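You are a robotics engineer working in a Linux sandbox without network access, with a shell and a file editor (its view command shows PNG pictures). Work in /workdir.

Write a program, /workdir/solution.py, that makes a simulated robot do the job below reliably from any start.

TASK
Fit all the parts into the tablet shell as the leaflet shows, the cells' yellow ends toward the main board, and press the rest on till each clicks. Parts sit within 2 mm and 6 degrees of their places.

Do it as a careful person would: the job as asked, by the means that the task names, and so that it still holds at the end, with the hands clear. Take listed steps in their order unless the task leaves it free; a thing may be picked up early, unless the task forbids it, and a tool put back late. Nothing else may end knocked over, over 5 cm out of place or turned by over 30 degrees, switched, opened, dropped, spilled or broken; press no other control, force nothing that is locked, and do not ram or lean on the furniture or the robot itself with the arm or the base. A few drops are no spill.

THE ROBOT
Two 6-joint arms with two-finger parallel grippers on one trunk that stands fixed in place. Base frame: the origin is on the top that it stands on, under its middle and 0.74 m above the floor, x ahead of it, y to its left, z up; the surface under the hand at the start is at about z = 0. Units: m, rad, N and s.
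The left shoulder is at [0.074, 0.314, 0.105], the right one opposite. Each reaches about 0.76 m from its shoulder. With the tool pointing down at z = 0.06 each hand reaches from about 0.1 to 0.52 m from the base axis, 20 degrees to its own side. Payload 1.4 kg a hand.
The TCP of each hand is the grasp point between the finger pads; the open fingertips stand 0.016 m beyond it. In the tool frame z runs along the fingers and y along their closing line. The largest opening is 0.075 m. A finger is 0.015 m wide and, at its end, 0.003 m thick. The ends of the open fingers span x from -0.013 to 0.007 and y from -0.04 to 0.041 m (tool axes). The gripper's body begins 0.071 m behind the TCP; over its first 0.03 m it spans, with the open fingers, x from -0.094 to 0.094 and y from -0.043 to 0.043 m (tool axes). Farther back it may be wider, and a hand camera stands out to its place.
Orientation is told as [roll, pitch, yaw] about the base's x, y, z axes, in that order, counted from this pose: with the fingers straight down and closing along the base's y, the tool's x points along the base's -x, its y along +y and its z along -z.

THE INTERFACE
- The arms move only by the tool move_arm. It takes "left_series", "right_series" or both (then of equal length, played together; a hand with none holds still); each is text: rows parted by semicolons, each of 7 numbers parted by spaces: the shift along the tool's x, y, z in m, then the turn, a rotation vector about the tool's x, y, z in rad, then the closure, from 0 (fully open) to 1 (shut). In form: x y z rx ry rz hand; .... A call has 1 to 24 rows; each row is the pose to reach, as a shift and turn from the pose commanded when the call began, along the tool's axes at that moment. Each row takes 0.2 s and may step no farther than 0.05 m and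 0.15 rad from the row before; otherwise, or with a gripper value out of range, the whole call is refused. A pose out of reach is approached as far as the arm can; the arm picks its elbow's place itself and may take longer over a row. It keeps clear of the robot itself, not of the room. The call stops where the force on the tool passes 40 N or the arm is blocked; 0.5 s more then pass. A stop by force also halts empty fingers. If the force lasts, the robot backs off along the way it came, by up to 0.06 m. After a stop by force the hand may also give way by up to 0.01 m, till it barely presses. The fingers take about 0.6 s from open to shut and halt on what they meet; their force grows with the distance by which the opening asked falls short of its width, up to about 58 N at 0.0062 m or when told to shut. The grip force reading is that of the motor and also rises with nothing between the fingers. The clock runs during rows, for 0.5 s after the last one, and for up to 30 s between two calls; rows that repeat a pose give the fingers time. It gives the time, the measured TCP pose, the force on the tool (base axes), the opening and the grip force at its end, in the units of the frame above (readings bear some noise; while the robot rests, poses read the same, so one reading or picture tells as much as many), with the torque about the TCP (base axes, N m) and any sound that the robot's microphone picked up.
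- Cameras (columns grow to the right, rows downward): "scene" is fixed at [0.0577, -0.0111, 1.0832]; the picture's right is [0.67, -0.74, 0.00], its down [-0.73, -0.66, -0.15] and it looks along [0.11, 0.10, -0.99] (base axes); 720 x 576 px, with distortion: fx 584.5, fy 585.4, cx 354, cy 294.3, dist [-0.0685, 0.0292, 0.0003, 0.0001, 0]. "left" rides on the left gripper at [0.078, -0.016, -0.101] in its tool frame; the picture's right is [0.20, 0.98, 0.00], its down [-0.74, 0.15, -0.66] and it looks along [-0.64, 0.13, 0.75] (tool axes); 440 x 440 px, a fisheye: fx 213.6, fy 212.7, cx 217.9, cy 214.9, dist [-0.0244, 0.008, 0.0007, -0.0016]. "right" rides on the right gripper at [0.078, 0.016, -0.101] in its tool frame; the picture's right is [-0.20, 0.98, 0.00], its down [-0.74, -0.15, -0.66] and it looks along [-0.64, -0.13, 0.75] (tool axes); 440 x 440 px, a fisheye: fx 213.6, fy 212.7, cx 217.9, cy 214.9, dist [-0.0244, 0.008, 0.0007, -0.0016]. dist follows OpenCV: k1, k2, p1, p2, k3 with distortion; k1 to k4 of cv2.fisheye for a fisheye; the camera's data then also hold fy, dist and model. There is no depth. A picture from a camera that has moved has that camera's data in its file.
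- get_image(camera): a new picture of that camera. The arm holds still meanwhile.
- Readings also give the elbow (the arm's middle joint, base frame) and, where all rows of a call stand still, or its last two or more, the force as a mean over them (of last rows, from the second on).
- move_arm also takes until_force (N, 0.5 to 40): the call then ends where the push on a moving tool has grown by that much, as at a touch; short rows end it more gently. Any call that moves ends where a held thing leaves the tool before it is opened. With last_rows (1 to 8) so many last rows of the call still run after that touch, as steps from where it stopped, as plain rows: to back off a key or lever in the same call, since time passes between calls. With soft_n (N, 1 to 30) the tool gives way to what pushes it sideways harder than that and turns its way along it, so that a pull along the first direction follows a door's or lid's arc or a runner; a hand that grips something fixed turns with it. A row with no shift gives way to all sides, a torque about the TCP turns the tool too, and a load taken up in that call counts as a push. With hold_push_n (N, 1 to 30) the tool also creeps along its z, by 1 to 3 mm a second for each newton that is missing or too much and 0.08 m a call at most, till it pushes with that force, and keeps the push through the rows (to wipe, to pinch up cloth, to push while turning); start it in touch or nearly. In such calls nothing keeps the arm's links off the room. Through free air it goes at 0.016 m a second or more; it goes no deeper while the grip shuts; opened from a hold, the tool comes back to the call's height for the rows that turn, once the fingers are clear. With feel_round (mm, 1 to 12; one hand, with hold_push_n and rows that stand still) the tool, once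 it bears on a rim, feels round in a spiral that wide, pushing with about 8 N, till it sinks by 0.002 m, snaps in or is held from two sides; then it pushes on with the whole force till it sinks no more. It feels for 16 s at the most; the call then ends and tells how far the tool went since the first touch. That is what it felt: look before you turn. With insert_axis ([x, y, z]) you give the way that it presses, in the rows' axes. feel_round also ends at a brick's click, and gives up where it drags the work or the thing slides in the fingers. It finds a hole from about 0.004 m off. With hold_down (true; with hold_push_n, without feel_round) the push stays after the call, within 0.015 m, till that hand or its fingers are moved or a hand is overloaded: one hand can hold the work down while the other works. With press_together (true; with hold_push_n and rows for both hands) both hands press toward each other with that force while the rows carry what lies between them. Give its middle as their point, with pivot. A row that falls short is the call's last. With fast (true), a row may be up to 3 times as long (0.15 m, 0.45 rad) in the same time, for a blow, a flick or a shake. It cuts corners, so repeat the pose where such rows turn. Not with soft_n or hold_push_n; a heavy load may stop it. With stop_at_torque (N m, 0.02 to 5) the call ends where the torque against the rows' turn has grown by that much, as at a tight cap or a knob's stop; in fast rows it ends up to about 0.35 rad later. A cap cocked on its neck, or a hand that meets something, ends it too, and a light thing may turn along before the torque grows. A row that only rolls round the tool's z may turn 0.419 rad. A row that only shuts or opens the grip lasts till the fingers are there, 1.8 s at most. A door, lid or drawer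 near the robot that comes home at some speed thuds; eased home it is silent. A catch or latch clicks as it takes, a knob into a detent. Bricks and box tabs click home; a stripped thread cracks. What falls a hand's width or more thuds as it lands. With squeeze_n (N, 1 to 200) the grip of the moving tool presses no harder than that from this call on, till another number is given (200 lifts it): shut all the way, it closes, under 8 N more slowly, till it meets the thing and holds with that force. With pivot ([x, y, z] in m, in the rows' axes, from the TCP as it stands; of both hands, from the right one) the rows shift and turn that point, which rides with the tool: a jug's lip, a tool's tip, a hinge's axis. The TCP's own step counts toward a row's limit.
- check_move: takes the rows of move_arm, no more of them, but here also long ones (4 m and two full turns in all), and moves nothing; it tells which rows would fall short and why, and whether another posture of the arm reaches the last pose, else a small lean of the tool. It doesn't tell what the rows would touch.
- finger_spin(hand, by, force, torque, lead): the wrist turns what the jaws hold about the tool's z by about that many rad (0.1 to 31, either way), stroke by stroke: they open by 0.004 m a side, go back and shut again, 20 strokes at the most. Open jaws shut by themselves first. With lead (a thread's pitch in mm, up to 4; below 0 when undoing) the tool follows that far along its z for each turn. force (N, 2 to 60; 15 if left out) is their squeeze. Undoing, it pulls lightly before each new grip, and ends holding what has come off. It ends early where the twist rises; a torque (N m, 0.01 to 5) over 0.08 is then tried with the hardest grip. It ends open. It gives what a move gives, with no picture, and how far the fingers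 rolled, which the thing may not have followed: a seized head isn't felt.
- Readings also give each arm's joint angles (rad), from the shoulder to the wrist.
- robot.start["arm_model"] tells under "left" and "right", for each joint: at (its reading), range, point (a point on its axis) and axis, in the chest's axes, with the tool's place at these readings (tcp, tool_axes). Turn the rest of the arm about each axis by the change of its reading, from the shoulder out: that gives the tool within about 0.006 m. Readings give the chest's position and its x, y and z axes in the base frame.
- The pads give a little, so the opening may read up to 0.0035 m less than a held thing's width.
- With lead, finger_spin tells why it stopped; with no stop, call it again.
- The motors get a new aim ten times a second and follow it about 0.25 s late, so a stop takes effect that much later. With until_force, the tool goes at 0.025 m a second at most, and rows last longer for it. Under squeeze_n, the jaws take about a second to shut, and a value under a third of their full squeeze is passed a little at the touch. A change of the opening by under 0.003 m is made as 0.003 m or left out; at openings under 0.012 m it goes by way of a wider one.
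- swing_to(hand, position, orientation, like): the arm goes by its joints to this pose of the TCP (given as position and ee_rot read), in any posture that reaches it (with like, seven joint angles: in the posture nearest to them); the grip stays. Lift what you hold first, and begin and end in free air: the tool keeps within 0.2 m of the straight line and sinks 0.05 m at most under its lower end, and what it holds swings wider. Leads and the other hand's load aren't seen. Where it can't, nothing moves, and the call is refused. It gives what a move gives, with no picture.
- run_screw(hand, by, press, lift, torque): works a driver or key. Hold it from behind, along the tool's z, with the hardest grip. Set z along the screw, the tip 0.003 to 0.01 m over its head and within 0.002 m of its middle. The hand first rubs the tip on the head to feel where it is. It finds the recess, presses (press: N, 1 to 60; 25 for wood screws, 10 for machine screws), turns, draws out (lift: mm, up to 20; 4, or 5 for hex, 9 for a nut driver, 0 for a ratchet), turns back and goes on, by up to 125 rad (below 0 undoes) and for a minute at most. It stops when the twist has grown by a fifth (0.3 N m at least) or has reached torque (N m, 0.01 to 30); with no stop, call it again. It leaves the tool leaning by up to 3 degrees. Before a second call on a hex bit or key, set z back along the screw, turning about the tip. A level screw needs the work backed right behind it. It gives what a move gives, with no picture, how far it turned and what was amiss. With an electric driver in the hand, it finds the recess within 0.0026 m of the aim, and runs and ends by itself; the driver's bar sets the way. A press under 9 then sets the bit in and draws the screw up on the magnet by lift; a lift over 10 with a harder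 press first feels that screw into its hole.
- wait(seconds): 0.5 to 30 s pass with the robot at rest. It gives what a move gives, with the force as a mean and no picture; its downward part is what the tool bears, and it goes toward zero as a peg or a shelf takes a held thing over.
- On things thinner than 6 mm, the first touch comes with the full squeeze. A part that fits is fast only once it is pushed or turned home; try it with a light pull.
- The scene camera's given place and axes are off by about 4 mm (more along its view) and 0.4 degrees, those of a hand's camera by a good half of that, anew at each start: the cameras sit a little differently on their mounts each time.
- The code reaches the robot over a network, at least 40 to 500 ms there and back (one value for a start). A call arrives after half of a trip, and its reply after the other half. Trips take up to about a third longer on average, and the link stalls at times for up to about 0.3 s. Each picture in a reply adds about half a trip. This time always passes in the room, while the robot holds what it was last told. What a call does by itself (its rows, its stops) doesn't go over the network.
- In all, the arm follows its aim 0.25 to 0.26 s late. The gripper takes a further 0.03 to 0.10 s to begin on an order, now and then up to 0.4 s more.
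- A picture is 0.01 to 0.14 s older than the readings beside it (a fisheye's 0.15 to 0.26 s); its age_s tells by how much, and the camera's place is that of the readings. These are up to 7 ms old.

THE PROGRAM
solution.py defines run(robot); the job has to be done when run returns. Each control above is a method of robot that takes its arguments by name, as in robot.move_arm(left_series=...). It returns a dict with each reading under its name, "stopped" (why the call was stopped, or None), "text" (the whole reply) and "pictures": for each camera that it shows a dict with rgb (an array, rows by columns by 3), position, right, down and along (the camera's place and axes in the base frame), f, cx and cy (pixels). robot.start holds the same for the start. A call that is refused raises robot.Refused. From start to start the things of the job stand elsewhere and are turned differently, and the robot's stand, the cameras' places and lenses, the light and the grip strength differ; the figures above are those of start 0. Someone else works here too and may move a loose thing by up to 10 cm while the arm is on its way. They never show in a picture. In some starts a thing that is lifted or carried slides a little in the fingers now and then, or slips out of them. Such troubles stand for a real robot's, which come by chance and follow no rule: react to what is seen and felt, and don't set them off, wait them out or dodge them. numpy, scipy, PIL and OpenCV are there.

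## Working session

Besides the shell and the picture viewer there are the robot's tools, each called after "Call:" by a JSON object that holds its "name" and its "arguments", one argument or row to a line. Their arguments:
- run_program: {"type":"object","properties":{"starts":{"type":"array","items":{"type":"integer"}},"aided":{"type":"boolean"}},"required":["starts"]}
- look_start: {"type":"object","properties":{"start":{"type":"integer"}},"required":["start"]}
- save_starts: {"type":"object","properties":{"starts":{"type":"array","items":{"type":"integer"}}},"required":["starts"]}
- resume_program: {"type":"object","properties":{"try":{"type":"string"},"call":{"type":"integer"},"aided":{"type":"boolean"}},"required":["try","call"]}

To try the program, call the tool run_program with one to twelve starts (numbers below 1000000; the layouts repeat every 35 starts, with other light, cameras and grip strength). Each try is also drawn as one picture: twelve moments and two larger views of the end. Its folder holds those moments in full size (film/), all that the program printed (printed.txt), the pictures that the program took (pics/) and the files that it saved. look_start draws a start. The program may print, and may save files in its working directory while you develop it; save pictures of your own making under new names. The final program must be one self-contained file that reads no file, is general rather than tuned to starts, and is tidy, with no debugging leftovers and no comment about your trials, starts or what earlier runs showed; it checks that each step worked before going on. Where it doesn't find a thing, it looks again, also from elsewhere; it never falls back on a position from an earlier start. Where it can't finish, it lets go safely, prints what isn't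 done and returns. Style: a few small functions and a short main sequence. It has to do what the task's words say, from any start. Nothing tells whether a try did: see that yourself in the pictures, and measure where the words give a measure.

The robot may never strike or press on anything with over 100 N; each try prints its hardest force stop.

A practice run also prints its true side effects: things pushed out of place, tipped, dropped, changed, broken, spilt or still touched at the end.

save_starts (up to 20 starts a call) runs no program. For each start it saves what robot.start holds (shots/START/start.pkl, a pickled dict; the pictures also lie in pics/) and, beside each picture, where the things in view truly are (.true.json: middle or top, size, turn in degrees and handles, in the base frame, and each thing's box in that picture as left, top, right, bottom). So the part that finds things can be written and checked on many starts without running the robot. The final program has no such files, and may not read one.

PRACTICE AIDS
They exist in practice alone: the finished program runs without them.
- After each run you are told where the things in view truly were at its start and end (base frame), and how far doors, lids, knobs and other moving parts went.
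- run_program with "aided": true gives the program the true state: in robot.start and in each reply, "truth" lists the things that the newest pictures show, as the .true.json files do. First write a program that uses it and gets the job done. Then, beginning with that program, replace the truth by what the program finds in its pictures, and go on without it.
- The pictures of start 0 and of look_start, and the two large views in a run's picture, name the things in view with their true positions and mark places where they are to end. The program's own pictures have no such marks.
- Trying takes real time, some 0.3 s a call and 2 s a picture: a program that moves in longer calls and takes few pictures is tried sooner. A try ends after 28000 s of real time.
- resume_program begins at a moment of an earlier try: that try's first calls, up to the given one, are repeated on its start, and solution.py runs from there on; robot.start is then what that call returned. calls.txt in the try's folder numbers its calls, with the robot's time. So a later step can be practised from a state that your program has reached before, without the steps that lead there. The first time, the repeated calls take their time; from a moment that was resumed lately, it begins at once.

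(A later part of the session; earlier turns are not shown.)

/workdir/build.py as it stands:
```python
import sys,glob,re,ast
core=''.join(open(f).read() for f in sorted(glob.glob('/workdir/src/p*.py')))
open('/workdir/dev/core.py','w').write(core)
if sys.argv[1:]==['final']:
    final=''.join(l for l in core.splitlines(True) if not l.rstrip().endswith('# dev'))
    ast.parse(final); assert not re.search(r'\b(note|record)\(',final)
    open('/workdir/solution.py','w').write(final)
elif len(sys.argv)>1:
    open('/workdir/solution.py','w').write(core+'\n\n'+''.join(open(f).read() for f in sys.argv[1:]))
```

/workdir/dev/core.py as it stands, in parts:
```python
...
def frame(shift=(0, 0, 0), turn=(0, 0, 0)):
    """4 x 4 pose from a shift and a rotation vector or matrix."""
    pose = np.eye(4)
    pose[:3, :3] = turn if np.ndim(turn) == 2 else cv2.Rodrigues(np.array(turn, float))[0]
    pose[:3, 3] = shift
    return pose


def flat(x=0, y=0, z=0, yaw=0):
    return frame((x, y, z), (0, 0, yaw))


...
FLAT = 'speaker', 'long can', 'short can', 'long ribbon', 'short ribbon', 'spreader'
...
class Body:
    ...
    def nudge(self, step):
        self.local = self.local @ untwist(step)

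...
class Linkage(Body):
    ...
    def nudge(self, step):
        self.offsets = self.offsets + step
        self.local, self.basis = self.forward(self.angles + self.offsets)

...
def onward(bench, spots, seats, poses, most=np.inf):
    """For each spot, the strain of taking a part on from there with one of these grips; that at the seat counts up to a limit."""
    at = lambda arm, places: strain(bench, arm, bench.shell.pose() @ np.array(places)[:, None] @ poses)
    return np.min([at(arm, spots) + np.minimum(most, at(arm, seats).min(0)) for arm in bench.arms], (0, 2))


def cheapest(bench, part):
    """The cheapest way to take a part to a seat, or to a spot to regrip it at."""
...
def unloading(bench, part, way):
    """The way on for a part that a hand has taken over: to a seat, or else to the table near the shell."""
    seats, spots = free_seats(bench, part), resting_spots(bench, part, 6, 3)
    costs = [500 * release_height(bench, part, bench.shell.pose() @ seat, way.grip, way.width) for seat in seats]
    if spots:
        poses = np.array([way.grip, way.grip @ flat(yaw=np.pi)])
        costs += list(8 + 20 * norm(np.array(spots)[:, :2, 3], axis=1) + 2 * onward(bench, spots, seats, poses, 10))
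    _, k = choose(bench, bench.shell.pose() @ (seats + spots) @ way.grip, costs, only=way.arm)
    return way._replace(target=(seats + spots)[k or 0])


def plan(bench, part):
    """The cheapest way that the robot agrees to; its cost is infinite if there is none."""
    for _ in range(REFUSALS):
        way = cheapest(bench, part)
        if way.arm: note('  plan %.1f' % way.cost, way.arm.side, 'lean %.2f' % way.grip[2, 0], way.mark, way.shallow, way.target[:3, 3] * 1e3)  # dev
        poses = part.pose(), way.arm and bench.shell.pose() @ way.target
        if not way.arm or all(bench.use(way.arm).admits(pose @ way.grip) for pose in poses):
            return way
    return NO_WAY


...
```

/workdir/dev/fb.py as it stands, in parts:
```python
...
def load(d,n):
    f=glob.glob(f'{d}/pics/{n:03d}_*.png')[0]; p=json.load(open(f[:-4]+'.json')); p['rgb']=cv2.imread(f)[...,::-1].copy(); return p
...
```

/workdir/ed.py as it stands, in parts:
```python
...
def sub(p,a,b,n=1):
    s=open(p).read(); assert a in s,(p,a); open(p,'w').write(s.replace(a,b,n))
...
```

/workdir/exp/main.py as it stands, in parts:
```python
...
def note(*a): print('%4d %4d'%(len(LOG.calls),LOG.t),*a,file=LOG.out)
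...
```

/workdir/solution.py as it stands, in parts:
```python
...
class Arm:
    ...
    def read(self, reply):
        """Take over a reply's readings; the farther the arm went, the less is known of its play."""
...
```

```bash
cd /workdir && cat src/p6_bench.py; cat dev/t163.py; cat exp/main.py; cat ed.py
```

```text
# ---------------------------------------------------------------- what lies where

FOUND = .5
NEARBY, EVERYWHERE = .11, .7
FOOT = .036, .1
EYE, SIGHT = np.array([.078, 0, -.118]), np.array([(-.65, 0, .76), (-.76, 0, -.65)])


class Unfinished(Exception):
    pass


class Thing(Body):
    def __init__(self, world, name):
        super().__init__(world, None, np.eye(4), [0] * 6, SHAPES[name])
        self.name, self.found, self.lifted, self.seat, self.presses = name, False, False, None, 0
        self.failed, self.decoys, self.leads = [], [], []
        self.corners = np.concatenate([solid.corners for solid in self.solids])
        self.radius = norm(self.corners[:, :2], axis=1).max()
        self.faint = .15 if name in SHINY else .3
        self.basis = np.diag([1, 1, 1, 1, 1, name != 'motor'])
        self.turn(False)

    def turn(self, overturned):
        """Suppose that it lies on its face, or as it should."""
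        front = SHAPES[self.name], HANDLES.get(self.name)
        self.overturned, (self.solids, self.handles) = overturned, BACKS.get(self.name, front) if overturned else front

    def place(self):
        return self.pose()[:3, 3]

    def underside(self, share=1, count=11):
        ticks = np.linspace(-share, share, count)
        return self.corners.max(0) * list(itertools.product(ticks, ticks, [0]))


def headroom(points, things, margin=0):
    """How far each point can sink till it meets the table or one of the things."""
    room = points[..., 2].copy()
    for thing in things:
        pose = thing.pose()
        near = norm(points[..., :2] - pose[:2, 3], axis=-1) < thing.radius + margin
        for solid in thing.solids if near.any() else []:
            normals = solid.normals @ pose[:3, :3].T
            gap = (points[near] - pose[:3, 3]) @ normals.T - solid.offsets - margin * (abs(normals[:, 2]) < .7)
            up = normals[:, 2] >= 0
            meets = gap / (normals[:, 2] + np.where(up, 1e-6, -1e-6))
            enter, leave = meets[:, up].max(1), meets[:, ~up].min(1)
            room[near] = np.minimum(room[near], np.where(enter <= leave, enter, np.inf))
    return room


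class Bench:
    """The arms, the shell, the trays and the parts, and the ways to find and follow them."""

    def __init__(self, robot):
        self.robot, self.world, self.sounds = robot, World(), []
        self.arms = [Arm(robot, self.world, side, self.sounds) for side in ('left', 'right')]
        self.camera = Camera(self.world, None, camera_pose(robot.start['pictures']['scene']), [4, 4, 6, 7, 7, 7])
        self.shell, self.trays = Thing(self.world, 'shell'), [Thing(self.world, name) for name in STANDS]
        self.shell.local, self.parts = flat(.3, .1, 0, -np.pi / 2), []
        for tray in self.trays:
            for name, x, y, yaw in STANDS[tray.name]:
                self.parts.append(Thing(self.world, name))
                if name not in STREWN:
                    self.parts[-1].put(tray, flat(x * MM, y * MM, .012, np.radians(yaw)), [.4, .4, .1, 2, 2, 10])

    def known(self, but=None):
        return [thing for thing in [self.shell, *self.trays, *self.parts] if thing.found and thing is not but]

    def around(self, view):
        """The known things that are near enough to count in a picture, and the fingers."""
        eye = view.camera.pose()[:3, 3]
        things = [thing for thing in self.known() if norm(thing.place()[:2] - eye[:2]) < thing.radius + 1.3 * eye[2]]
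        return things + sum([arm.fingers for arm in self.arms if arm.camera is view.camera], [])

    def track(self, view, but):
        """Fit the known things, but some, to a picture; gives the shell or tray that fills most of it if that doesn't match."""
        things, saved, fits = self.around(view), self.world.save(), []
        wanted = [thing for thing in things if thing not in but and thing.parent not in but[1:]]
        for rough, stages in (1, STAGES[1:]), (1, STAGES), (3, STAGES[1:]):
            sketch = fit(self.world, view, things, wanted, rough, stages)
            if sketch is None:
                return None
            fits.append((sketch.support(*wanted)[0], sketch, self.world.save()))
            self.world.restore(saved)
            if fits[-1][0] > .78:
                break
        _, sketch, fitted = max(fits, key=lambda found: found[0])
        share, points, stand = max([(*sketch.support(stand), stand) for stand in [self.shell, *self.trays]], key=lambda mark: mark[1])
        self.world.restore(fitted)  # dev
        record('track', view, sketch, stand.name, share, points)  # dev
        self.world.restore(saved)  # dev
        if share < .4 and points > 80:
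            return stand
        self.world.restore(fitted)
        view.known = sketch

    def orient(self, view, part=None, steady=False):
        """Place a picture among the known things, searching for one that is not where it should be; false if it is needed and not found.

        The part in question counts among them only if it is steady."""
        doubtful = None if steady else part
        stand = self.track(view, [doubtful])
        if not stand:
            return True
        before = self.world.save()
        if not self.find(stand, view, stand.place(), .14):
            below = norm(stand.place()[:2] - view.camera.pose()[:2, 3]) < stand.radius + .06
            needed = stand is self.shell and below or part and stand is part.parent
            return not needed and not self.track(view, [doubtful, stand])
        pose, moved = stand.seen_from(view.camera), self.world.save()
        self.world.restore(before)
        if not self.world.tie(stand, view.camera, pose, [3, 3, 3, 15, 15, 15]):
            note('   moved', stand.name)  # dev
            self.world.restore(moved)
        return not self.track(view, [doubtful])

    def match(self, view, thing, rough):
        """Fit one thing, with what it carries, to a picture.

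        Tells how well it is seen, at how many points, and how much that counts where it wasn't known to lie."""
        things = self.around(view)
        things += [thing] * (thing not in things)
        wanted = [other for other in things if other is thing or other.parent is thing]
        sketch = fit(self.world, view, things, wanted, rough)
        share, points = sketch.support(*wanted) if sketch else (0, 0)
        (likeness, visible), weight = sketch.likeness(thing) if points else (0, 0), 1
        if points and thing in self.parts:
            weight = min(1, .25 + visible) ** 2 * min(1, points / 20) * (sketch.novelty(thing, view.known) if view.known else 1)
        elif points:
            weight = min(1, points / 250)
        record('match', view, sketch, thing.name, share, points, likeness, weight, *thing.place()[:2] * 1e3)  # dev
        return share * likeness, points, weight

    def bareness(self, view, part):
        """How far the known things under a part show in a picture all the same."""
        others = [thing for thing in self.around(view) if thing is not part]
        sketch = Sketch(view, others)
        if not sketch.trace(others):
            return 0
        sketch.compare(2, .25)
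        sketch.pull(np.zeros(len(sketch.points)), .5)
        view.known = sketch
        return sketch.bareness(part)

    def look(self, arm, part, slack=None, steady=False, blind=False):
        """Follow the hand and a part in a new picture; tells how well the part is seen, below 0 if nothing fits.

        A part that matches clearly better within the slack around its place is taken to have moved;
        one whose place shows bare is lost.
        A blind look follows the hand alone."""
        view = arm.view()
        if not self.orient(view, part, steady):
            arm.rest()
            return -1
        if blind:
            return 0
        before = self.world.save()
        score, points, _ = self.match(view, part, 0)
        best, bar = self.world.save(), score + 2 / np.sqrt(points + 40)
        for _ in range(2):
            if slack and bar < .85:
                self.world.restore(before)
                part.loosen(slack)
                other = self.match(view, part, 2)[0]
                if other > bar:
                    note('   shifted', twist(inv(before[1][self.world.bodies.index(part)]['local']) @ part.local) * 1e3)  # dev
                    score, bar, best = other, other, self.world.save()
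        if slack and score < .8 and part.parent is not arm.tool:
            self.world.restore(best)
            if self.bareness(view, part) > max(.7, score + .2):
                note('   bare', score)  # dev
                self.world.restore(before)
                part.found = False
                return self.find(part, view, part.place(), .04)
            self.world.restore(before)
            other = score < .7 and self.find(part, view, part.place(), .04, max(FOUND, bar))
            if other:
                return other
        self.world.restore(best)
        return score

    def lay(self, thing, pose, eye):
        """Suppose a thing at a level pose, slid along the line of sight till it rests on what is known."""
        thing.found = True
        if thing not in self.parts:
            thing.put(None, pose, [15, 15, .5, 3, 3, 80])
            for part in self.parts:
                part.found |= part.parent is thing
            return
        guess = pose[:3, 3].copy()
        for _ in range(2):
            height = np.percentile(self.ground(thing, pose, .8)[1], 70)
            pose = frame(guess + (eye - guess) * (height - guess[2]) / (eye[2] - guess[2]), pose[:3, :3])
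        thing.put(None, pose, [6, 6, 3, 90, 90, 100])

    def ground(self, part, pose, share):
        """Points on that share of a part's underside, and the height of what is known to lie below them."""
        footprint = part.underside(share)
        points = apply(pose, footprint)
        return footprint, points[:, 2] - headroom(points, self.known(part))

    def settle(self, part):
        """Suppose a part tilted as it would come to rest on what is under it."""
        x, y, _ = part.place()
        level = flat(x, y, 0, heading(part.pose()))
        footprint, height = self.ground(part, level, 1)
        plane = optimize.linprog([1, 0, 0], -np.c_[np.ones(len(height)), footprint[:, :2]], -height, bounds=(None, None)).x
        pitch, roll = np.arcsin(np.clip(plane[1:], -.7, .7))
        part.put(None, level @ frame((0, 0, plane[0]), (roll, -pitch, 0)), [3, 3, 1.5, 50, 50, 60])

    def allowed(self, thing, place):
        """False for places off the table, on an arm's foot or the leaflet, or taken by a like part."""
        if not self.shell.found:
            return .1 < place[0] < .5
        if any((abs(place[:2] - arm.links.base[:2]) < FOOT).all() for arm in self.arms):
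            return False
        x, y, _ = apply(inv(self.shell.pose()), place)
        twins = [other for other in self.known(thing) if other.name == thing.name]
        left, far = (-.58, .17 if -.24 < x < .31 else .3) if thing.name in (*STREWN, *STANDS) else (-.42, .15)
        return (-.36 < y < far and left < x < .52
                and all(norm(twin.place()[:2] - place[:2]) > .8 * twin.corners.max(0)[:2].min() for twin in twins))

    def find(self, thing, view, centre, reach, bar=FOUND):
        """Search a picture for a thing within reach of a place; tells how well it is seen, 0 if not above the bar."""
        eye, saved, best = view.camera.pose()[:3, 3], self.world.save(), (bar, None)
        if thing in self.parts:
            pitch, span = max(eye[2] / view.focal, thing.radius / 18), np.pi / SYMMETRY.get(thing.name, 2)
            guesses = search(view, thing.solids, centre, reach, pitch, .012, heading(thing.pose()) + np.array([-span, span]))
        else:
            load = [solid.moved(part.local) for part in self.parts if part.parent is thing for solid in part.solids]
            pitch = .007 if thing is self.shell else .004
            guesses = search(view, thing.solids + load, centre, reach, pitch, 0, (-2.5, -.6))
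        guesses = [pose for _, pose in guesses if abs(pose[:2, 3] - centre[:2]).max() < reach + .01 and self.allowed(thing, pose[:3, 3])]
        for pose in guesses[:6] if thing in self.parts else guesses[:2] * 3:
            self.lay(thing, pose, eye)
            score, _, weight = self.match(view, thing, 2)
            if score > FOUND and weight > .2:
                thing.leads.append(thing.place())
            score *= weight * .75 ** sum(norm(decoy - thing.place()) < thing.radius for decoy in thing.decoys)
            if score > best[0]:
                best = score, self.world.save()
            self.world.restore(saved)
        if best[1] and thing in self.parts:
            self.world.restore(best[1])
            self.settle(thing)
            score, _, weight = self.match(view, thing, 1)
            if score * weight > .95 * best[0]:
                best = score * weight, self.world.save()
                note('   settled', thing.pose()[2, :2] * 1e3)  # dev
        if best[1]:
            self.world.restore(best[1])
            note('found', thing.name, 'BACK' * thing.overturned, 'score %.2f' % best[0], thing.place() * 1e3, np.degrees(heading(thing.pose())))  # dev
        return best[0] if best[1] else 0

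    def other(self, arm):
        return self.arms[1 - self.arms.index(arm)]

    def use(self, arm):
        self.other(arm).park(True)
        arm.park(False)
        return arm

    def overlook(self, spots, weights, sharp):
        """A picture that shows much of these spots, best from within a distance, and how well it shows each."""
        places = RANDOM.normal(RANDOM.choice(spots, 800, p=weights / weights.sum()), .06)
        poses = np.array([flat(x if self.shell.found else min(x, .33), y, z, yaw) @ frame(turn=(0, lean, 0)) @ DOWN for (x, y, _), z, yaw, lean
                          in zip(places, *RANDOM.uniform((.06, -2.5, -.4), (.15, 2.5, 0), (800, 3)).T)])
        sights = (spots - poses[:, None, :3, 3]) @ poses[:, :3, :3] - EYE
        ahead, down = np.moveaxis(unit(sights) @ SIGHT.T, -1, 0)
        shown = (ahead > .68) * (down < -.22) * np.minimum(1, sharp / norm(sights, axis=-1)) ** 4
        arm, k = choose(self, poses, -3 * np.log(shown @ weights + 1e-9), 2.5)
        if arm is None:
            return self.scene(), 0
        arm.opening = OPEN
        arm.travel(poses[k])
        return arm.view(), shown[k]

    def scene(self):
        return View(self.robot.get_image(camera='scene')['pictures']['scene'], self.camera)

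    def seek(self, things, place, reach):
        """Look around a place, ever farther and from other sides, till all these things are found.

        A good match that was too much hidden to count is followed up from close by."""
        grid = itertools.product(np.arange(0, .56, .025), np.arange(-.9, .7, .025), [.01])
        spots = np.array([spot for spot in grid if self.allowed(things[0], spot)])
        unseen, size, distance = 1, min(thing.radius for thing in things), norm(spots - place, axis=1)
        followed = []
        for thing in things:
            thing.leads.clear()
        for k in range(35):
            weights = unseen * ((distance < reach + .03) / (1 + (distance / reach) ** 2) ** 3 + 1e-12)
            leads = [lead for thing in things if not thing.found for lead in thing.leads
                     if self.allowed(thing, lead) and all(norm(lead - other) > .015 for other in followed)]
            if leads and k % 3:
                followed.append(leads[-1])
                note('   lead', leads[-1] * 1e3)  # dev
                view, shown = self.overlook(np.array(leads[-1:]), np.ones(1), .17)[0], 0
            else:
                view, shown = (self.scene(), 0) if k % 6 == 0 and size > .04 else self.overlook(spots, weights, .17 + 3 * size)
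            eye, unseen = view.camera.pose()[:3, 3], unseen * (1 - .85 * shown)
            area = min((place, reach), (eye, 1.3 * eye[2]), key=lambda area: area[1])
            for thing in things if self.orient(view) else []:
                for overturned in (False, True)[:1 + (k > 1 and thing.lifted and thing.name in BACKS)]:
                    if not thing.found:
                        thing.turn(overturned)
                        self.find(thing, view, *area, np.clip(FOUND + .05 - k / 100, .35, FOUND) + .2 * overturned)
            if all(thing.found for thing in things):
                return
            reach = min(1.15 * reach, EVERYWHERE if size > .04 else 1.4 * NEARBY)
        raise Unfinished(f'the {next(thing.name for thing in things if not thing.found)} is not found')

    def survey(self):
        for arm in self.arms:
            arm.sync()
            fit(self.world, arm.view(), arm.fingers, arm.fingers)
        self.seek([self.shell], np.array([.28, -.15, 0]), .4)
        self.orient(self.scene())
        note('scene', self.shell.place() * 1e3, np.degrees(heading(self.shell.pose())))  # dev
        self.seek(self.trays + [part for part in self.parts if not part.parent], self.shell.place(), EVERYWHERE)
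from dv import *
import core; core.note=print; core.record=lambda *a:0
class R: start=pickle.load(open('/workdir/shots/5/start.pkl','rb'))
b=Bench(R); b.shell.local=flat(.315,-.41,0,-np.pi/2); b.shell.found=True
b.trays[0].put(None,flat(.25,-.105,0,np.radians(-107)),[0]*6); b.trays[0].found=True
Arm.admits=lambda s,g:True; Arm.park=lambda s,p:0
for name in 'long ribbon','speaker','main board':
  part=[p for p in b.parts if p.name==name][0]; part.turn(True)
  x,y,q,w,*_=part.handles[0]
  for half in 0,2:
    way=Way(0,b.arms[0],flat(0,0,-.003,(q+half)*np.pi/2)@DOWN,w*MM,False,None,None)
    t=time.time(); w2=unloading(b,part,way); p=b.shell.pose()@w2.target
    part.turn(False); part.put(None,p,[0]*6); part.found=True; c=cheapest(b,part)
    print(name,p[:3,3]*1e3,np.degrees(heading(p)),'%.1fs'%(time.time()-t),c.cost,c.arm and c.arm.side,c.arm and c.target[:3,3]*1e3); part.found=False
import pickle,traceback,os
np.set_printoptions(precision=2,suppress=True,linewidth=220)
CAP_CALLS=2500
class Logged:
    def __init__(s,robot): s.robot=robot; s.start=robot.start; s.Refused=robot.Refused; s.calls=[]; s.t=0; s.fits=[]; s.out=open('log.txt','w',buffering=1)
    def __getattr__(s,name):
        def call(**k):
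            if len(s.calls)>CAP_CALLS: raise RuntimeError('call cap')
            try: r=getattr(s.robot,name)(**k)
            except s.Refused as e: s.calls.append((name,k,str(e))); raise
            s.t=r.get('t',s.t); s.calls.append((name,k,{a:b for a,b in r.items() if a!='pictures'}))
            for p in r.get('pictures',{}).values(): p['call']=len(s.calls)
            x=[l for l in r['text'].split('\n') if l and not l.startswith(('left_','right_','chest','t:','taken')) and 'joints allow' not in l and 'went since' not in l and l!='heard: snap' and not l.startswith(('every row','stops so far','head pan','hardest press'))]
            if x: note('   !',name,str(x)[:300])
            return r
        return call
def note(*a): print('%4d %4d'%(len(LOG.calls),LOG.t),*a,file=LOG.out)
def record(what,view,sk,name,*a):
    if sk is None: return
    LOG.fits.append((what,{k:v for k,v in view.picture.items() if k!='rgb'},view.camera.gain,view.camera.pose(),name,a,[(getattr(b,'name','finger'),b.slot.start,b.pose(),getattr(b.parent,'name',None if b.parent is None else 'tool'),b.local) for b in sk.bodies]))
    LOG.last=LOG.__dict__.get('last',[]); print('            .',what,str(name).replace(' ','_'),*['%.2f'%x if abs(x)<1.01 else '%.0f'%x for x in a],file=LOG.out)
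job=run
def run(robot):
    global LOG; LOG=Logged(robot)
    try: job(LOG)
    except Exception: note(traceback.format_exc())
    finally: note('END cpu',time.process_time()); pickle.dump((LOG.calls,LOG.fits),open('log.pkl','wb'))
G='/workdir/src/p1_geometry.py'; S='/workdir/src/p2_shapes.py'; W='/workdir/src/p3_belief.py'; V='/workdir/src/p4_vision.py'; F='/workdir/src/p4b_search.py'
A='/workdir/src/p5_arm.py'; B='/workdir/src/p6_bench.py'; P='/workdir/src/p7_plan.py'; J='/workdir/src/p8_job.py'
def sub(p,a,b,n=1):
    s=open(p).read(); assert a in s,(p,a); open(p,'w').write(s.replace(a,b,n))
def between(p,a,b,new):
    s=open(p).read(); i=s.index(a); j=s.index(b,i) if b else len(s); open(p,'w').write(s[:i]+new+s[j:])
```

```bash
cd /workdir && mkdir -p bak/src_ctx18_start && cp src/*.py bak/src_ctx18_start/ && PYTHONPATH=. python3 - <<'E'
from ed import *
sub(P,"""        poses = np.array([way.grip, way.grip @ flat(yaw=np.pi)])
        costs += list(8 + 20 * norm(np.array(spots)[:, :2, 3], axis=1) + 2 * onward(bench, spots, seats, poses, 10))""",
"""        poses = np.array([way.grip @ flat(yaw=yaw) @ frame(turn=(0, lean, 0)) for yaw in (0, np.pi) for lean in (0, -.3, -.6)])
        costs += list(8 + 20 * norm(np.array(spots)[:, :2, 3], axis=1) + 2 * onward(bench, spots, seats, poses, 30))""")
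E
python3 build.py && cd dev && time python3 t163.py 2>&1 | tail -20
```

```text
long ribbon [  83.67 -110.      0.  ] 180.0 1.1s inf None None
long ribbon [  83.67 -110.      0.  ] 0.0 1.1s 8.226286125112264 right [  0.  -13.3  22.9]
speaker [108. -50.   0.] -45.00000000000001 1.2s 1.8738706564159973 right [-99. -48.  18.]
speaker [108. -50.   0.] 135.0 1.2s 3.3735812013156843 right [-99. -48.  18.]
main board [  83.59 -110.      0.  ] -90.0 1.4s 3.2251395846515267 right [ 0.  48.  19.3]
main board [  83.59 -110.      0.  ] 90.0 1.4s 2.8209999999999997 right [ 0.  48.  19.3]
real	0m8.035s
user	0m8.231s
sys	0m0.254s
```

```bash
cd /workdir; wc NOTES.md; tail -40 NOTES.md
```

```text
(no output)
```

```bash
cd /workdir && ls runs | tail -8; ls runs/063* | head; cat lg.py | head -30
```

```text
061_start422
061_start423
061_start424
061_start425
062_start1
062_start423
063_start423
063_start425
runs/063_start423:
calls.txt
film
film.png
log.pkl
log.txt
pics
printed.txt
solution.py

import sys,re,glob
# lg.py RUN START [from call] [to call] [v]
f=glob.glob('/workdir/runs/%03d_start%s/log.txt'%(int(sys.argv[1]),sys.argv[2]))[0]
a,b=(int(sys.argv[3]),int(sys.argv[4])) if len(sys.argv)>4 else (0,99999); v='v' in sys.argv
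n=0; out=''; pend=''
for l in open(f):
    w=l.split()
    if not w or 'head pan' in l and "', '" not in l: continue
    if w[0]=='.':
        if w[1]=='track': pend+='|T%s'%w[3][1:] if w[3]!='0.00' else ''
        else: pend+='|%s %s*%s'%(''.join(x[:2] for x in w[2].split('_')),w[3].lstrip('0'),w[5].lstrip('0'))+('' if w[6]=='1.00' else '*'+w[6].lstrip('0'))
        continue
    if w[0].isdigit(): n=int(w[0]); l=w[0]+' '+' '.join(w[2:])
    l=re.sub(r'np\.float64','',l); l=re.sub(r'(\d\.\d)\d+(?=[ \]])',r'\1',l) if 'closed' not in l and 'release' not in l else re.sub(r'(\d\.\d{4})\d+',r'\1',l); l=l.replace('[ ','[').replace(' ]',']')
    if a<=n<=b: print((l[:260]+('  '+pend[-70:] if v else '')).rstrip())
    pend=''
```

```bash
cd /workdir && PYTHONPATH=. python3 - <<'E'
from ed import *
sub(P,"""        way = cheapest(bench, part)
        if way.arm: note(""","""        way = cheapest(bench, part)
        if not way.arm and part.lifted and part.name in FLAT:
            part.nudge(np.eye(6)[5] * np.pi)  # it is the same either way round
            way = cheapest(bench, part)
        if way.arm: note(""")
E
python3 - <<'E'
import pickle
for s in 423,425:
    calls,fits=pickle.load(open(f'/workdir/runs/063_start{s}/log.pkl','rb'))
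    T={}
    for c in calls:
        if isinstance(c[2],dict) and c[2].get('truth'):
            tr=c[2]['truth']
            for t in (tr if isinstance(tr,list) else tr.values()):
                if isinstance(t,dict): T[t.get('name')]=t
    for k,t in T.items(): print(s,{a:b for a,b in t.items() if a not in('box','boxes','size','handles')})
E
```

```text
423 {'name': 'battery cell', 'centre': [0.098, 0.112, 0.002], 'yaw': 153.0, 'tilt': 0, 'foot_top_z': [0.0, 0.005]}
423 {'name': 'main board', 'centre': [0.363, 0.09, 0.021], 'yaw': -90.0, 'tilt': 0, 'foot_top_z': [0.019, 0.023]}
423 {'name': 'short ribbon', 'centre': [0.209, -0.229, 0.013], 'yaw': -94.0, 'tilt': 0, 'foot_top_z': [0.012, 0.014]}
423 {'name': 'speaker box', 'centre': [0.271, 0.289, 0.015], 'yaw': -95.0, 'tilt': 0, 'foot_top_z': [0.012, 0.018]}
423 {'name': 'large camera', 'centre': [0.207, 0.361, 0.015], 'yaw': -95.0, 'tilt': 0, 'foot_top_z': [0.012, 0.019]}
423 {'name': 'small camera', 'centre': [0.203, 0.311, 0.015], 'yaw': -95.0, 'tilt': 0, 'foot_top_z': [0.012, 0.018]}
423 {'name': 'vibration motor', 'centre': [0.211, 0.411, 0.014], 'yaw': -95.0, 'tilt': 0, 'foot_top_z': [0.012, 0.017]}
423 {'name': 'charging board', 'centre': [0.248, 0.09, 0.02], 'yaw': -90.0, 'tilt': 0, 'foot_top_z': [0.018, 0.023]}
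423 {'name': 'long ribbon', 'centre': [0.302, 0.09, 0.024], 'yaw': -89.0, 'tilt': 0, 'foot_top_z': [0.023, 0.025]}
423 {'name': 'long shield can', 'centre': [0.28, -0.177, 0.013], 'yaw': -94.0, 'tilt': 0, 'foot_top_z': [0.012, 0.014]}
423 {'name': 'short shield can', 'centre': [0.284, -0.117, 0.013], 'yaw': -94.0, 'tilt': 0, 'foot_top_z': [0.012, 0.014]}
423 {'name': 'copper heat spreader', 'centre': [0.332, -0.15, 0.013], 'yaw': -94.0, 'tilt': 0, 'foot_top_z': [0.012, 0.013]}
423 {'name': 'leaflet', 'centre': [0.594, 0.083, 0.133], 'yaw': -90.0, 'tilt': 0, 'foot_top_z': [0.0, 0.265]}
423 {'name': 'parts board', 'centre': [0.293, -0.172, 0.006], 'yaw': -94.0, 'tilt': 0, 'foot_top_z': [0.0, 0.012]}
423 {'name': 'blue test lead', 'centre': [0.294, 0.56, 0.002], 'corners': [[0.215, 0.582, 0.002], [0.217, 0.537, 0.002], [0.395, 0.534, 0.004], [0.393, 0.586, 0.005]], 'top_z': 0.005}
423 {'name': 'blue plug', 'centre': [0.417, 0.534, 0.004], 'yaw': -90.0, 'tilt': 90, 'foot_top_z': [0.0, 0.008]}
425 {'name': 'battery cell', 'centre': [0.483, -0.129, 0.002], 'yaw': -32.0, 'tilt': 0, 'foot_top_z': [0.0, 0.005]}
425 {'name': 'main board', 'centre': [0.363, -0.41, 0.021], 'yaw': -90.0, 'tilt': 0, 'foot_top_z': [0.019, 0.023]}
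425 {'name': 'short ribbon', 'centre': [0.276, -0.747, 0.013], 'yaw': -88.0, 'tilt': 0, 'foot_top_z': [0.012, 0.014]}
425 {'name': 'speaker box', 'centre': [0.22, -0.17, 0.015], 'yaw': -107.0, 'tilt': 0, 'foot_top_z': [0.012, 0.018]}
425 {'name': 'large camera', 'centre': [0.173, -0.086, 0.015], 'yaw': -107.0, 'tilt': 0, 'foot_top_z': [0.012, 0.019]}
425 {'name': 'small camera', 'centre': [0.158, -0.134, 0.015], 'yaw': -107.0, 'tilt': 0, 'foot_top_z': [0.012, 0.018]}
425 {'name': 'vibration motor', 'centre': [0.188, -0.038, 0.014], 'yaw': -107.0, 'tilt': 0, 'foot_top_z': [0.012, 0.017]}
425 {'name': 'charging board', 'centre': [0.248, -0.41, 0.02], 'yaw': -90.0, 'tilt': 0, 'foot_top_z': [0.018, 0.023]}
425 {'name': 'long ribbon', 'centre': [0.082, -0.109, 0.004], 'yaw': 0.0, 'tilt': 177, 'foot_top_z': [0.002, 0.006]}
425 {'name': 'long shield can', 'centre': [0.342, -0.687, 0.013], 'yaw': -88.0, 'tilt': 0, 'foot_top_z': [0.012, 0.014]}
425 {'name': 'short shield can', 'centre': [0.34, -0.627, 0.013], 'yaw': -88.0, 'tilt': 0, 'foot_top_z': [0.012, 0.014]}
425 {'name': 'copper heat spreader', 'centre': [0.391, -0.656, 0.013], 'yaw': -88.0, 'tilt': 0, 'foot_top_z': [0.012, 0.013]}
425 {'name': 'parts board', 'centre': [0.254, -0.112, 0.006], 'yaw': -107.0, 'tilt': 0, 'foot_top_z': [0.0, 0.012]}
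425 {'name': 'blue test lead', 'centre': [0.294, 0.06, 0.002], 'corners': [[0.215, 0.082, 0.002], [0.217, 0.037, 0.002], [0.395, 0.034, 0.004], [0.393, 0.086, 0.005]], 'top_z': 0.005}
425 {'name': 'white test lead', 'centre': [0.294, 0.175, 0.002], 'corners': [[0.211, 0.19, 0.002], [0.212, 0.154, 0.002], [0.395, 0.15, 0.004], [0.393, 0.202, 0.005]], 'top_z': 0.005}
```

```bash
cd /workdir && python3 build.py exp/main.py exp/hand.py && python3 -c "import ast;ast.parse(open('solution.py').read())"
```

```text
(no output)
```

Call:
{"name": "run_program", "arguments": {
  "starts": [423,425,417,420,418],
  "aided": true
}}

```text
start 423: the program ran to its end; ended at 1005 s after 641 calls; force stops 0; side effects: none; picture: runs/064_start423/film.png
truly, at the start (base frame, m): battery cell middle [0.507, 0.432, 0.002], turned 119.0 degrees; battery cell middle [0.098, 0.112, 0.002], turned 153.0 degrees; main board middle [0.431, 0.08, 0.005], turned -51.0 degrees; short ribbon middle [0.212, -0.185, 0.013], turned -94.0 degrees; short ribbon middle [0.209, -0.229, 0.013], turned -94.0 degrees; speaker box middle [0.282, 0.421, 0.015], turned -95.0 degrees; speaker box middle [0.278, 0.377, 0.015], turned -95.0 degrees; speaker box middle [0.275, 0.333, 0.015], turned -95.0 degrees; speaker box middle [0.271, 0.289, 0.015], turned -95.0 degrees; large camera middle [0.207, 0.361, 0.015], turned -95.0 degrees; small camera middle [0.203, 0.311, 0.015], turned -95.0 degrees; vibration motor middle [0.211, 0.411, 0.014], turned -95.0 degrees; charging board middle [0.216, -0.12, 0.014], turned 86.0 degrees; long ribbon middle [0.343, -0.242, 0.013], turned -94.0 degrees; long shield can middle [0.28, -0.177, 0.013], turned -94.0 degrees; short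 shield can middle [0.284, -0.117, 0.013], turned -94.0 degrees
truly, at the end (base frame, m): battery cell middle [0.507, 0.432, 0.002], turned 119.0 degrees; battery cell middle [0.098, 0.112, 0.002], turned 153.0 degrees; main board middle [0.363, 0.09, 0.021], turned -90.0 degrees; short ribbon middle [0.212, -0.185, 0.013], turned -94.0 degrees; short ribbon middle [0.209, -0.229, 0.013], turned -94.0 degrees; speaker box middle [0.255, 0.108, 0.023], turned 36.0 degrees; speaker box middle [0.278, 0.377, 0.015], turned -95.0 degrees; speaker box middle [0.275, 0.333, 0.015], turned -95.0 degrees; large camera middle [0.207, 0.361, 0.015], turned -95.0 degrees; small camera middle [0.203, 0.311, 0.015], turned -95.0 degrees; vibration motor middle [0.211, 0.411, 0.014], turned -95.0 degrees; charging board middle [0.43, 0.058, 0.002], turned 22.0 degrees; long ribbon middle [0.343, -0.242, 0.013], turned -94.0 degrees; long shield can middle [0.28, -0.177, 0.013], turned -94.0 degrees; short shield can middle [0.284, -0.117, 0.013], turned -94.0 degrees; copper heat spreader middle [0.332, -0.15, 0.013], turned -94.0 degrees
FAIL the charging board is not found

start 425: the program ran to its end; ended at 841 s after 641 calls; force stops 0; side effects: none; picture: runs/064_start425/film.png
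truly, at the start (base frame, m): battery cell middle [0.384, -0.037, 0.005], turned -31.0 degrees; battery cell middle [0.483, -0.129, 0.002], turned -32.0 degrees; main board middle [0.136, -0.611, 0.002], turned 101.0 degrees; short ribbon middle [0.275, -0.703, 0.013], turned -88.0 degrees; short ribbon middle [0.276, -0.747, 0.013], turned -88.0 degrees; speaker box middle [0.26, -0.044, 0.015], turned -107.0 degrees; speaker box middle [0.246, -0.086, 0.015], turned -107.0 degrees; speaker box middle [0.233, -0.128, 0.015], turned -107.0 degrees; speaker box middle [0.22, -0.17, 0.015], turned -107.0 degrees; large camera middle [0.173, -0.086, 0.015], turned -107.0 degrees; small camera middle [0.158, -0.134, 0.015], turned -107.0 degrees; vibration motor middle [0.188, -0.038, 0.014], turned -107.0 degrees; charging board middle [0.273, -0.637, 0.014], turned 92.0 degrees; long ribbon middle [0.411, -0.746, 0.013], turned -88.0 degrees; long shield can middle [0.342, -0.687, 0.013], turned -88.0 degrees; short shield can middle [0.34, -0.627, 0.013], turned -88.0 degrees
truly, at the end (base frame, m): battery cell middle [0.384, -0.037, 0.005], turned -31.0 degrees; battery cell middle [0.483, -0.129, 0.002], turned -32.0 degrees; main board middle [0.363, -0.41, 0.021], turned -90.0 degrees; short ribbon middle [0.339, -0.37, 0.022], turned -90.0 degrees; speaker box middle [0.26, -0.044, 0.015], turned -107.0 degrees; speaker box middle [0.246, -0.086, 0.015], turned -107.0 degrees; speaker box middle [0.233, -0.128, 0.015], turned -107.0 degrees; speaker box middle [0.22, -0.17, 0.015], turned -107.0 degrees; large camera middle [0.173, -0.086, 0.015], turned -107.0 degrees; small camera middle [0.158, -0.134, 0.015], turned -107.0 degrees; vibration motor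 middle [0.188, -0.038, 0.014], turned -107.0 degrees; charging board middle [0.248, -0.41, 0.02], turned -90.0 degrees; long ribbon middle [0.302, -0.41, 0.024], turned -90.0 degrees; long shield can middle [0.332, -0.685, 0.01], turned -90.0 degrees; short shield can middle [0.358, -0.642, 0.01], turned -67.0 degrees; copper heat spreader middle [0.388, -0.659, 0.013], turned -87.0 degrees

start 417: the program ran to its end; ended at 929 s after 641 calls; force stops 0; side effects: none; picture: runs/064_start417/film.png
truly, at the start (base frame, m): battery cell middle [0.473, -0.105, 0.002], turned 154.0 degrees; battery cell middle [0.126, -0.026, 0.005], turned 161.0 degrees; main board middle [0.047, -0.603, 0.002], turned -97.0 degrees; short ribbon middle [0.269, -0.676, 0.013], turned -93.0 degrees; short ribbon middle [0.267, -0.72, 0.013], turned -93.0 degrees; speaker box middle [0.246, -0.056, 0.015], turned -100.0 degrees; speaker box middle [0.238, -0.099, 0.015], turned -100.0 degrees; speaker box middle [0.231, -0.143, 0.015], turned -100.0 degrees; speaker box middle [0.224, -0.186, 0.015], turned -100.0 degrees; large camera middle [0.166, -0.109, 0.015], turned -100.0 degrees; small camera middle [0.157, -0.158, 0.015], turned -100.0 degrees; charging board middle [0.273, -0.61, 0.014], turned 87.0 degrees; long ribbon middle [0.402, -0.731, 0.013], turned -93.0 degrees; long shield can middle [0.338, -0.667, 0.013], turned -93.0 degrees; short shield can middle [0.341, -0.607, 0.013], turned -93.0 degrees; copper heat spreader middle [0.389, -0.639, 0.013], turned -93.0 degrees
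truly, at the end (base frame, m): battery cell middle [0.473, -0.105, 0.002], turned 154.0 degrees; battery cell middle [0.126, -0.026, 0.005], turned 161.0 degrees; main board middle [0.363, -0.41, 0.021], turned -90.0 degrees; speaker box middle [0.246, -0.056, 0.015], turned -100.0 degrees; speaker box middle [0.238, -0.099, 0.015], turned -100.0 degrees; speaker box middle [0.231, -0.143, 0.015], turned -100.0 degrees; speaker box middle [0.224, -0.186, 0.015], turned -100.0 degrees; large camera middle [0.166, -0.109, 0.015], turned -100.0 degrees; small camera middle [0.157, -0.159, 0.015], turned -100.0 degrees; vibration motor middle [0.174, -0.06, 0.014], turned -100.0 degrees; long ribbon middle [0.402, -0.731, 0.013], turned -93.0 degrees; long shield can middle [0.369, -0.386, 0.023], turned -90.0 degrees; short shield can middle [0.369, -0.432, 0.023], turned -90.0 degrees; copper heat spreader middle [0.112, -0.126, 0.001], turned -90.0 degrees; parts board middle [0.25, -0.124, 0.006], turned -100.0 degrees; blue test lead middle [0.294, 0.06, 0.002]

start 420: the program ran to its end; ended at 718 s after 462 calls; force stops 0; side effects: none; picture: runs/064_start420/film.png
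truly, at the start (base frame, m): battery cell middle [0.433, 0.047, 0.002], turned 119.0 degrees; battery cell middle [0.334, 0.469, 0.009], turned -56.0 degrees; main board middle [0.17, -0.243, 0.006], turned 61.0 degrees; short ribbon middle [0.231, -0.194, 0.013], turned -108.0 degrees; short ribbon middle [0.217, -0.236, 0.013], turned -108.0 degrees; speaker box middle [0.255, 0.44, 0.015], turned -96.0 degrees; speaker box middle [0.251, 0.396, 0.015], turned -96.0 degrees; speaker box middle [0.246, 0.352, 0.015], turned -96.0 degrees; speaker box middle [0.242, 0.308, 0.015], turned -96.0 degrees; large camera middle [0.179, 0.381, 0.015], turned -96.0 degrees; small camera middle [0.174, 0.331, 0.015], turned -96.0 degrees; vibration motor middle [0.184, 0.431, 0.014], turned -96.0 degrees; charging board middle [0.251, -0.131, 0.014], turned 72.0 degrees; long ribbon middle [0.345, -0.281, 0.013], turned -108.0 degrees; long shield can middle [0.3, -0.203, 0.013], turned -108.0 degrees; short shield can middle [0.318, -0.146, 0.013], turned -108.0 degrees
truly, at the end (base frame, m): battery cell middle [0.433, 0.047, 0.002], turned 119.0 degrees; battery cell middle [0.334, 0.469, 0.009], turned -56.0 degrees; main board middle [0.17, -0.243, 0.006], turned 61.0 degrees; short ribbon middle [0.231, -0.194, 0.013], turned -108.0 degrees; short ribbon middle [0.218, -0.236, 0.013], turned -108.0 degrees; speaker box middle [0.363, 0.189, 0.021], turned -90.0 degrees; speaker box middle [0.363, -0.009, 0.021], turned -90.0 degrees; speaker box middle [0.246, 0.352, 0.015], turned -96.0 degrees; speaker box middle [0.242, 0.308, 0.015], turned -96.0 degrees; large camera middle [0.179, 0.381, 0.015], turned -96.0 degrees; small camera middle [0.174, 0.331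, 0.015], turned -96.0 degrees; vibration motor middle [0.184, 0.431, 0.014], turned -96.0 degrees; charging board middle [0.248, 0.09, 0.02], turned -91.0 degrees; long ribbon middle [0.345, -0.281, 0.013], turned -108.0 degrees; long shield can middle [0.3, -0.203, 0.013], turned -108.0 degrees; short shield can middle [0.318, -0.146, 0.013], turned -108.0 degrees

start 418: the program ran to its end; ended at 940 s after 547 calls; force stops 0; side effects: none; picture: runs/064_start418/film.png
truly, at the start (base frame, m): battery cell middle [0.492, 0.298, 0.005], turned 152.0 degrees; battery cell middle [0.245, 0.445, 0.006], turned 67.0 degrees; main board middle [0.166, -0.383, 0.002], turned 52.0 degrees; short ribbon middle [0.241, -0.278, 0.013], turned -92.0 degrees; short ribbon middle [0.239, -0.322, 0.013], turned -92.0 degrees; speaker box middle [0.327, 0.31, 0.015], turned -88.0 degrees; speaker box middle [0.329, 0.266, 0.015], turned -88.0 degrees; speaker box middle [0.33, 0.222, 0.015], turned -88.0 degrees; speaker box middle [0.332, 0.178, 0.015], turned -88.0 degrees; large camera middle [0.26, 0.241, 0.015], turned -88.0 degrees; small camera middle [0.261, 0.191, 0.015], turned -88.0 degrees; vibration motor middle [0.258, 0.291, 0.014], turned -88.0 degrees; charging board middle [0.244, -0.212, 0.014], turned 88.0 degrees; long ribbon middle [0.374, -0.332, 0.013], turned -92.0 degrees; long shield can middle [0.309, -0.268, 0.013], turned -92.0 degrees; short shield can middle [0.312, -0.208, 0.013], turned -92.0 degrees
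truly, at the end (base frame, m): battery cell middle [0.301, 0.03, 0.02], turned -90.0 degrees; battery cell middle [0.301, -0.05, 0.02], turned -90.0 degrees; main board middle [0.363, -0.01, 0.021], turned -90.0 degrees; short ribbon middle [0.349, 0.028, 0.022], turned -148.0 degrees; short ribbon middle [0.239, -0.322, 0.013], turned -92.0 degrees; speaker box middle [0.327, 0.31, 0.015], turned -88.0 degrees; speaker box middle [0.329, 0.266, 0.015], turned -88.0 degrees; speaker box middle [0.33, 0.222, 0.015], turned -88.0 degrees; speaker box middle [0.332, 0.178, 0.015], turned -88.0 degrees; large camera middle [0.26, 0.241, 0.015], turned -88.0 degrees; small camera middle [0.261, 0.191, 0.015], turned -88.0 degrees; vibration motor middle [0.258, 0.291, 0.014], turned -88.0 degrees; charging board middle [0.244, -0.212, 0.014], turned 88.0 degrees; long ribbon middle [0.374, -0.332, 0.013], turned -92.0 degrees; long shield can middle [0.309, -0.268, 0.013], turned -92.0 degrees; short shield can middle [0.312, -0.208, 0.013], turned -92.0 degrees
FAIL the short ribbon is not found
```

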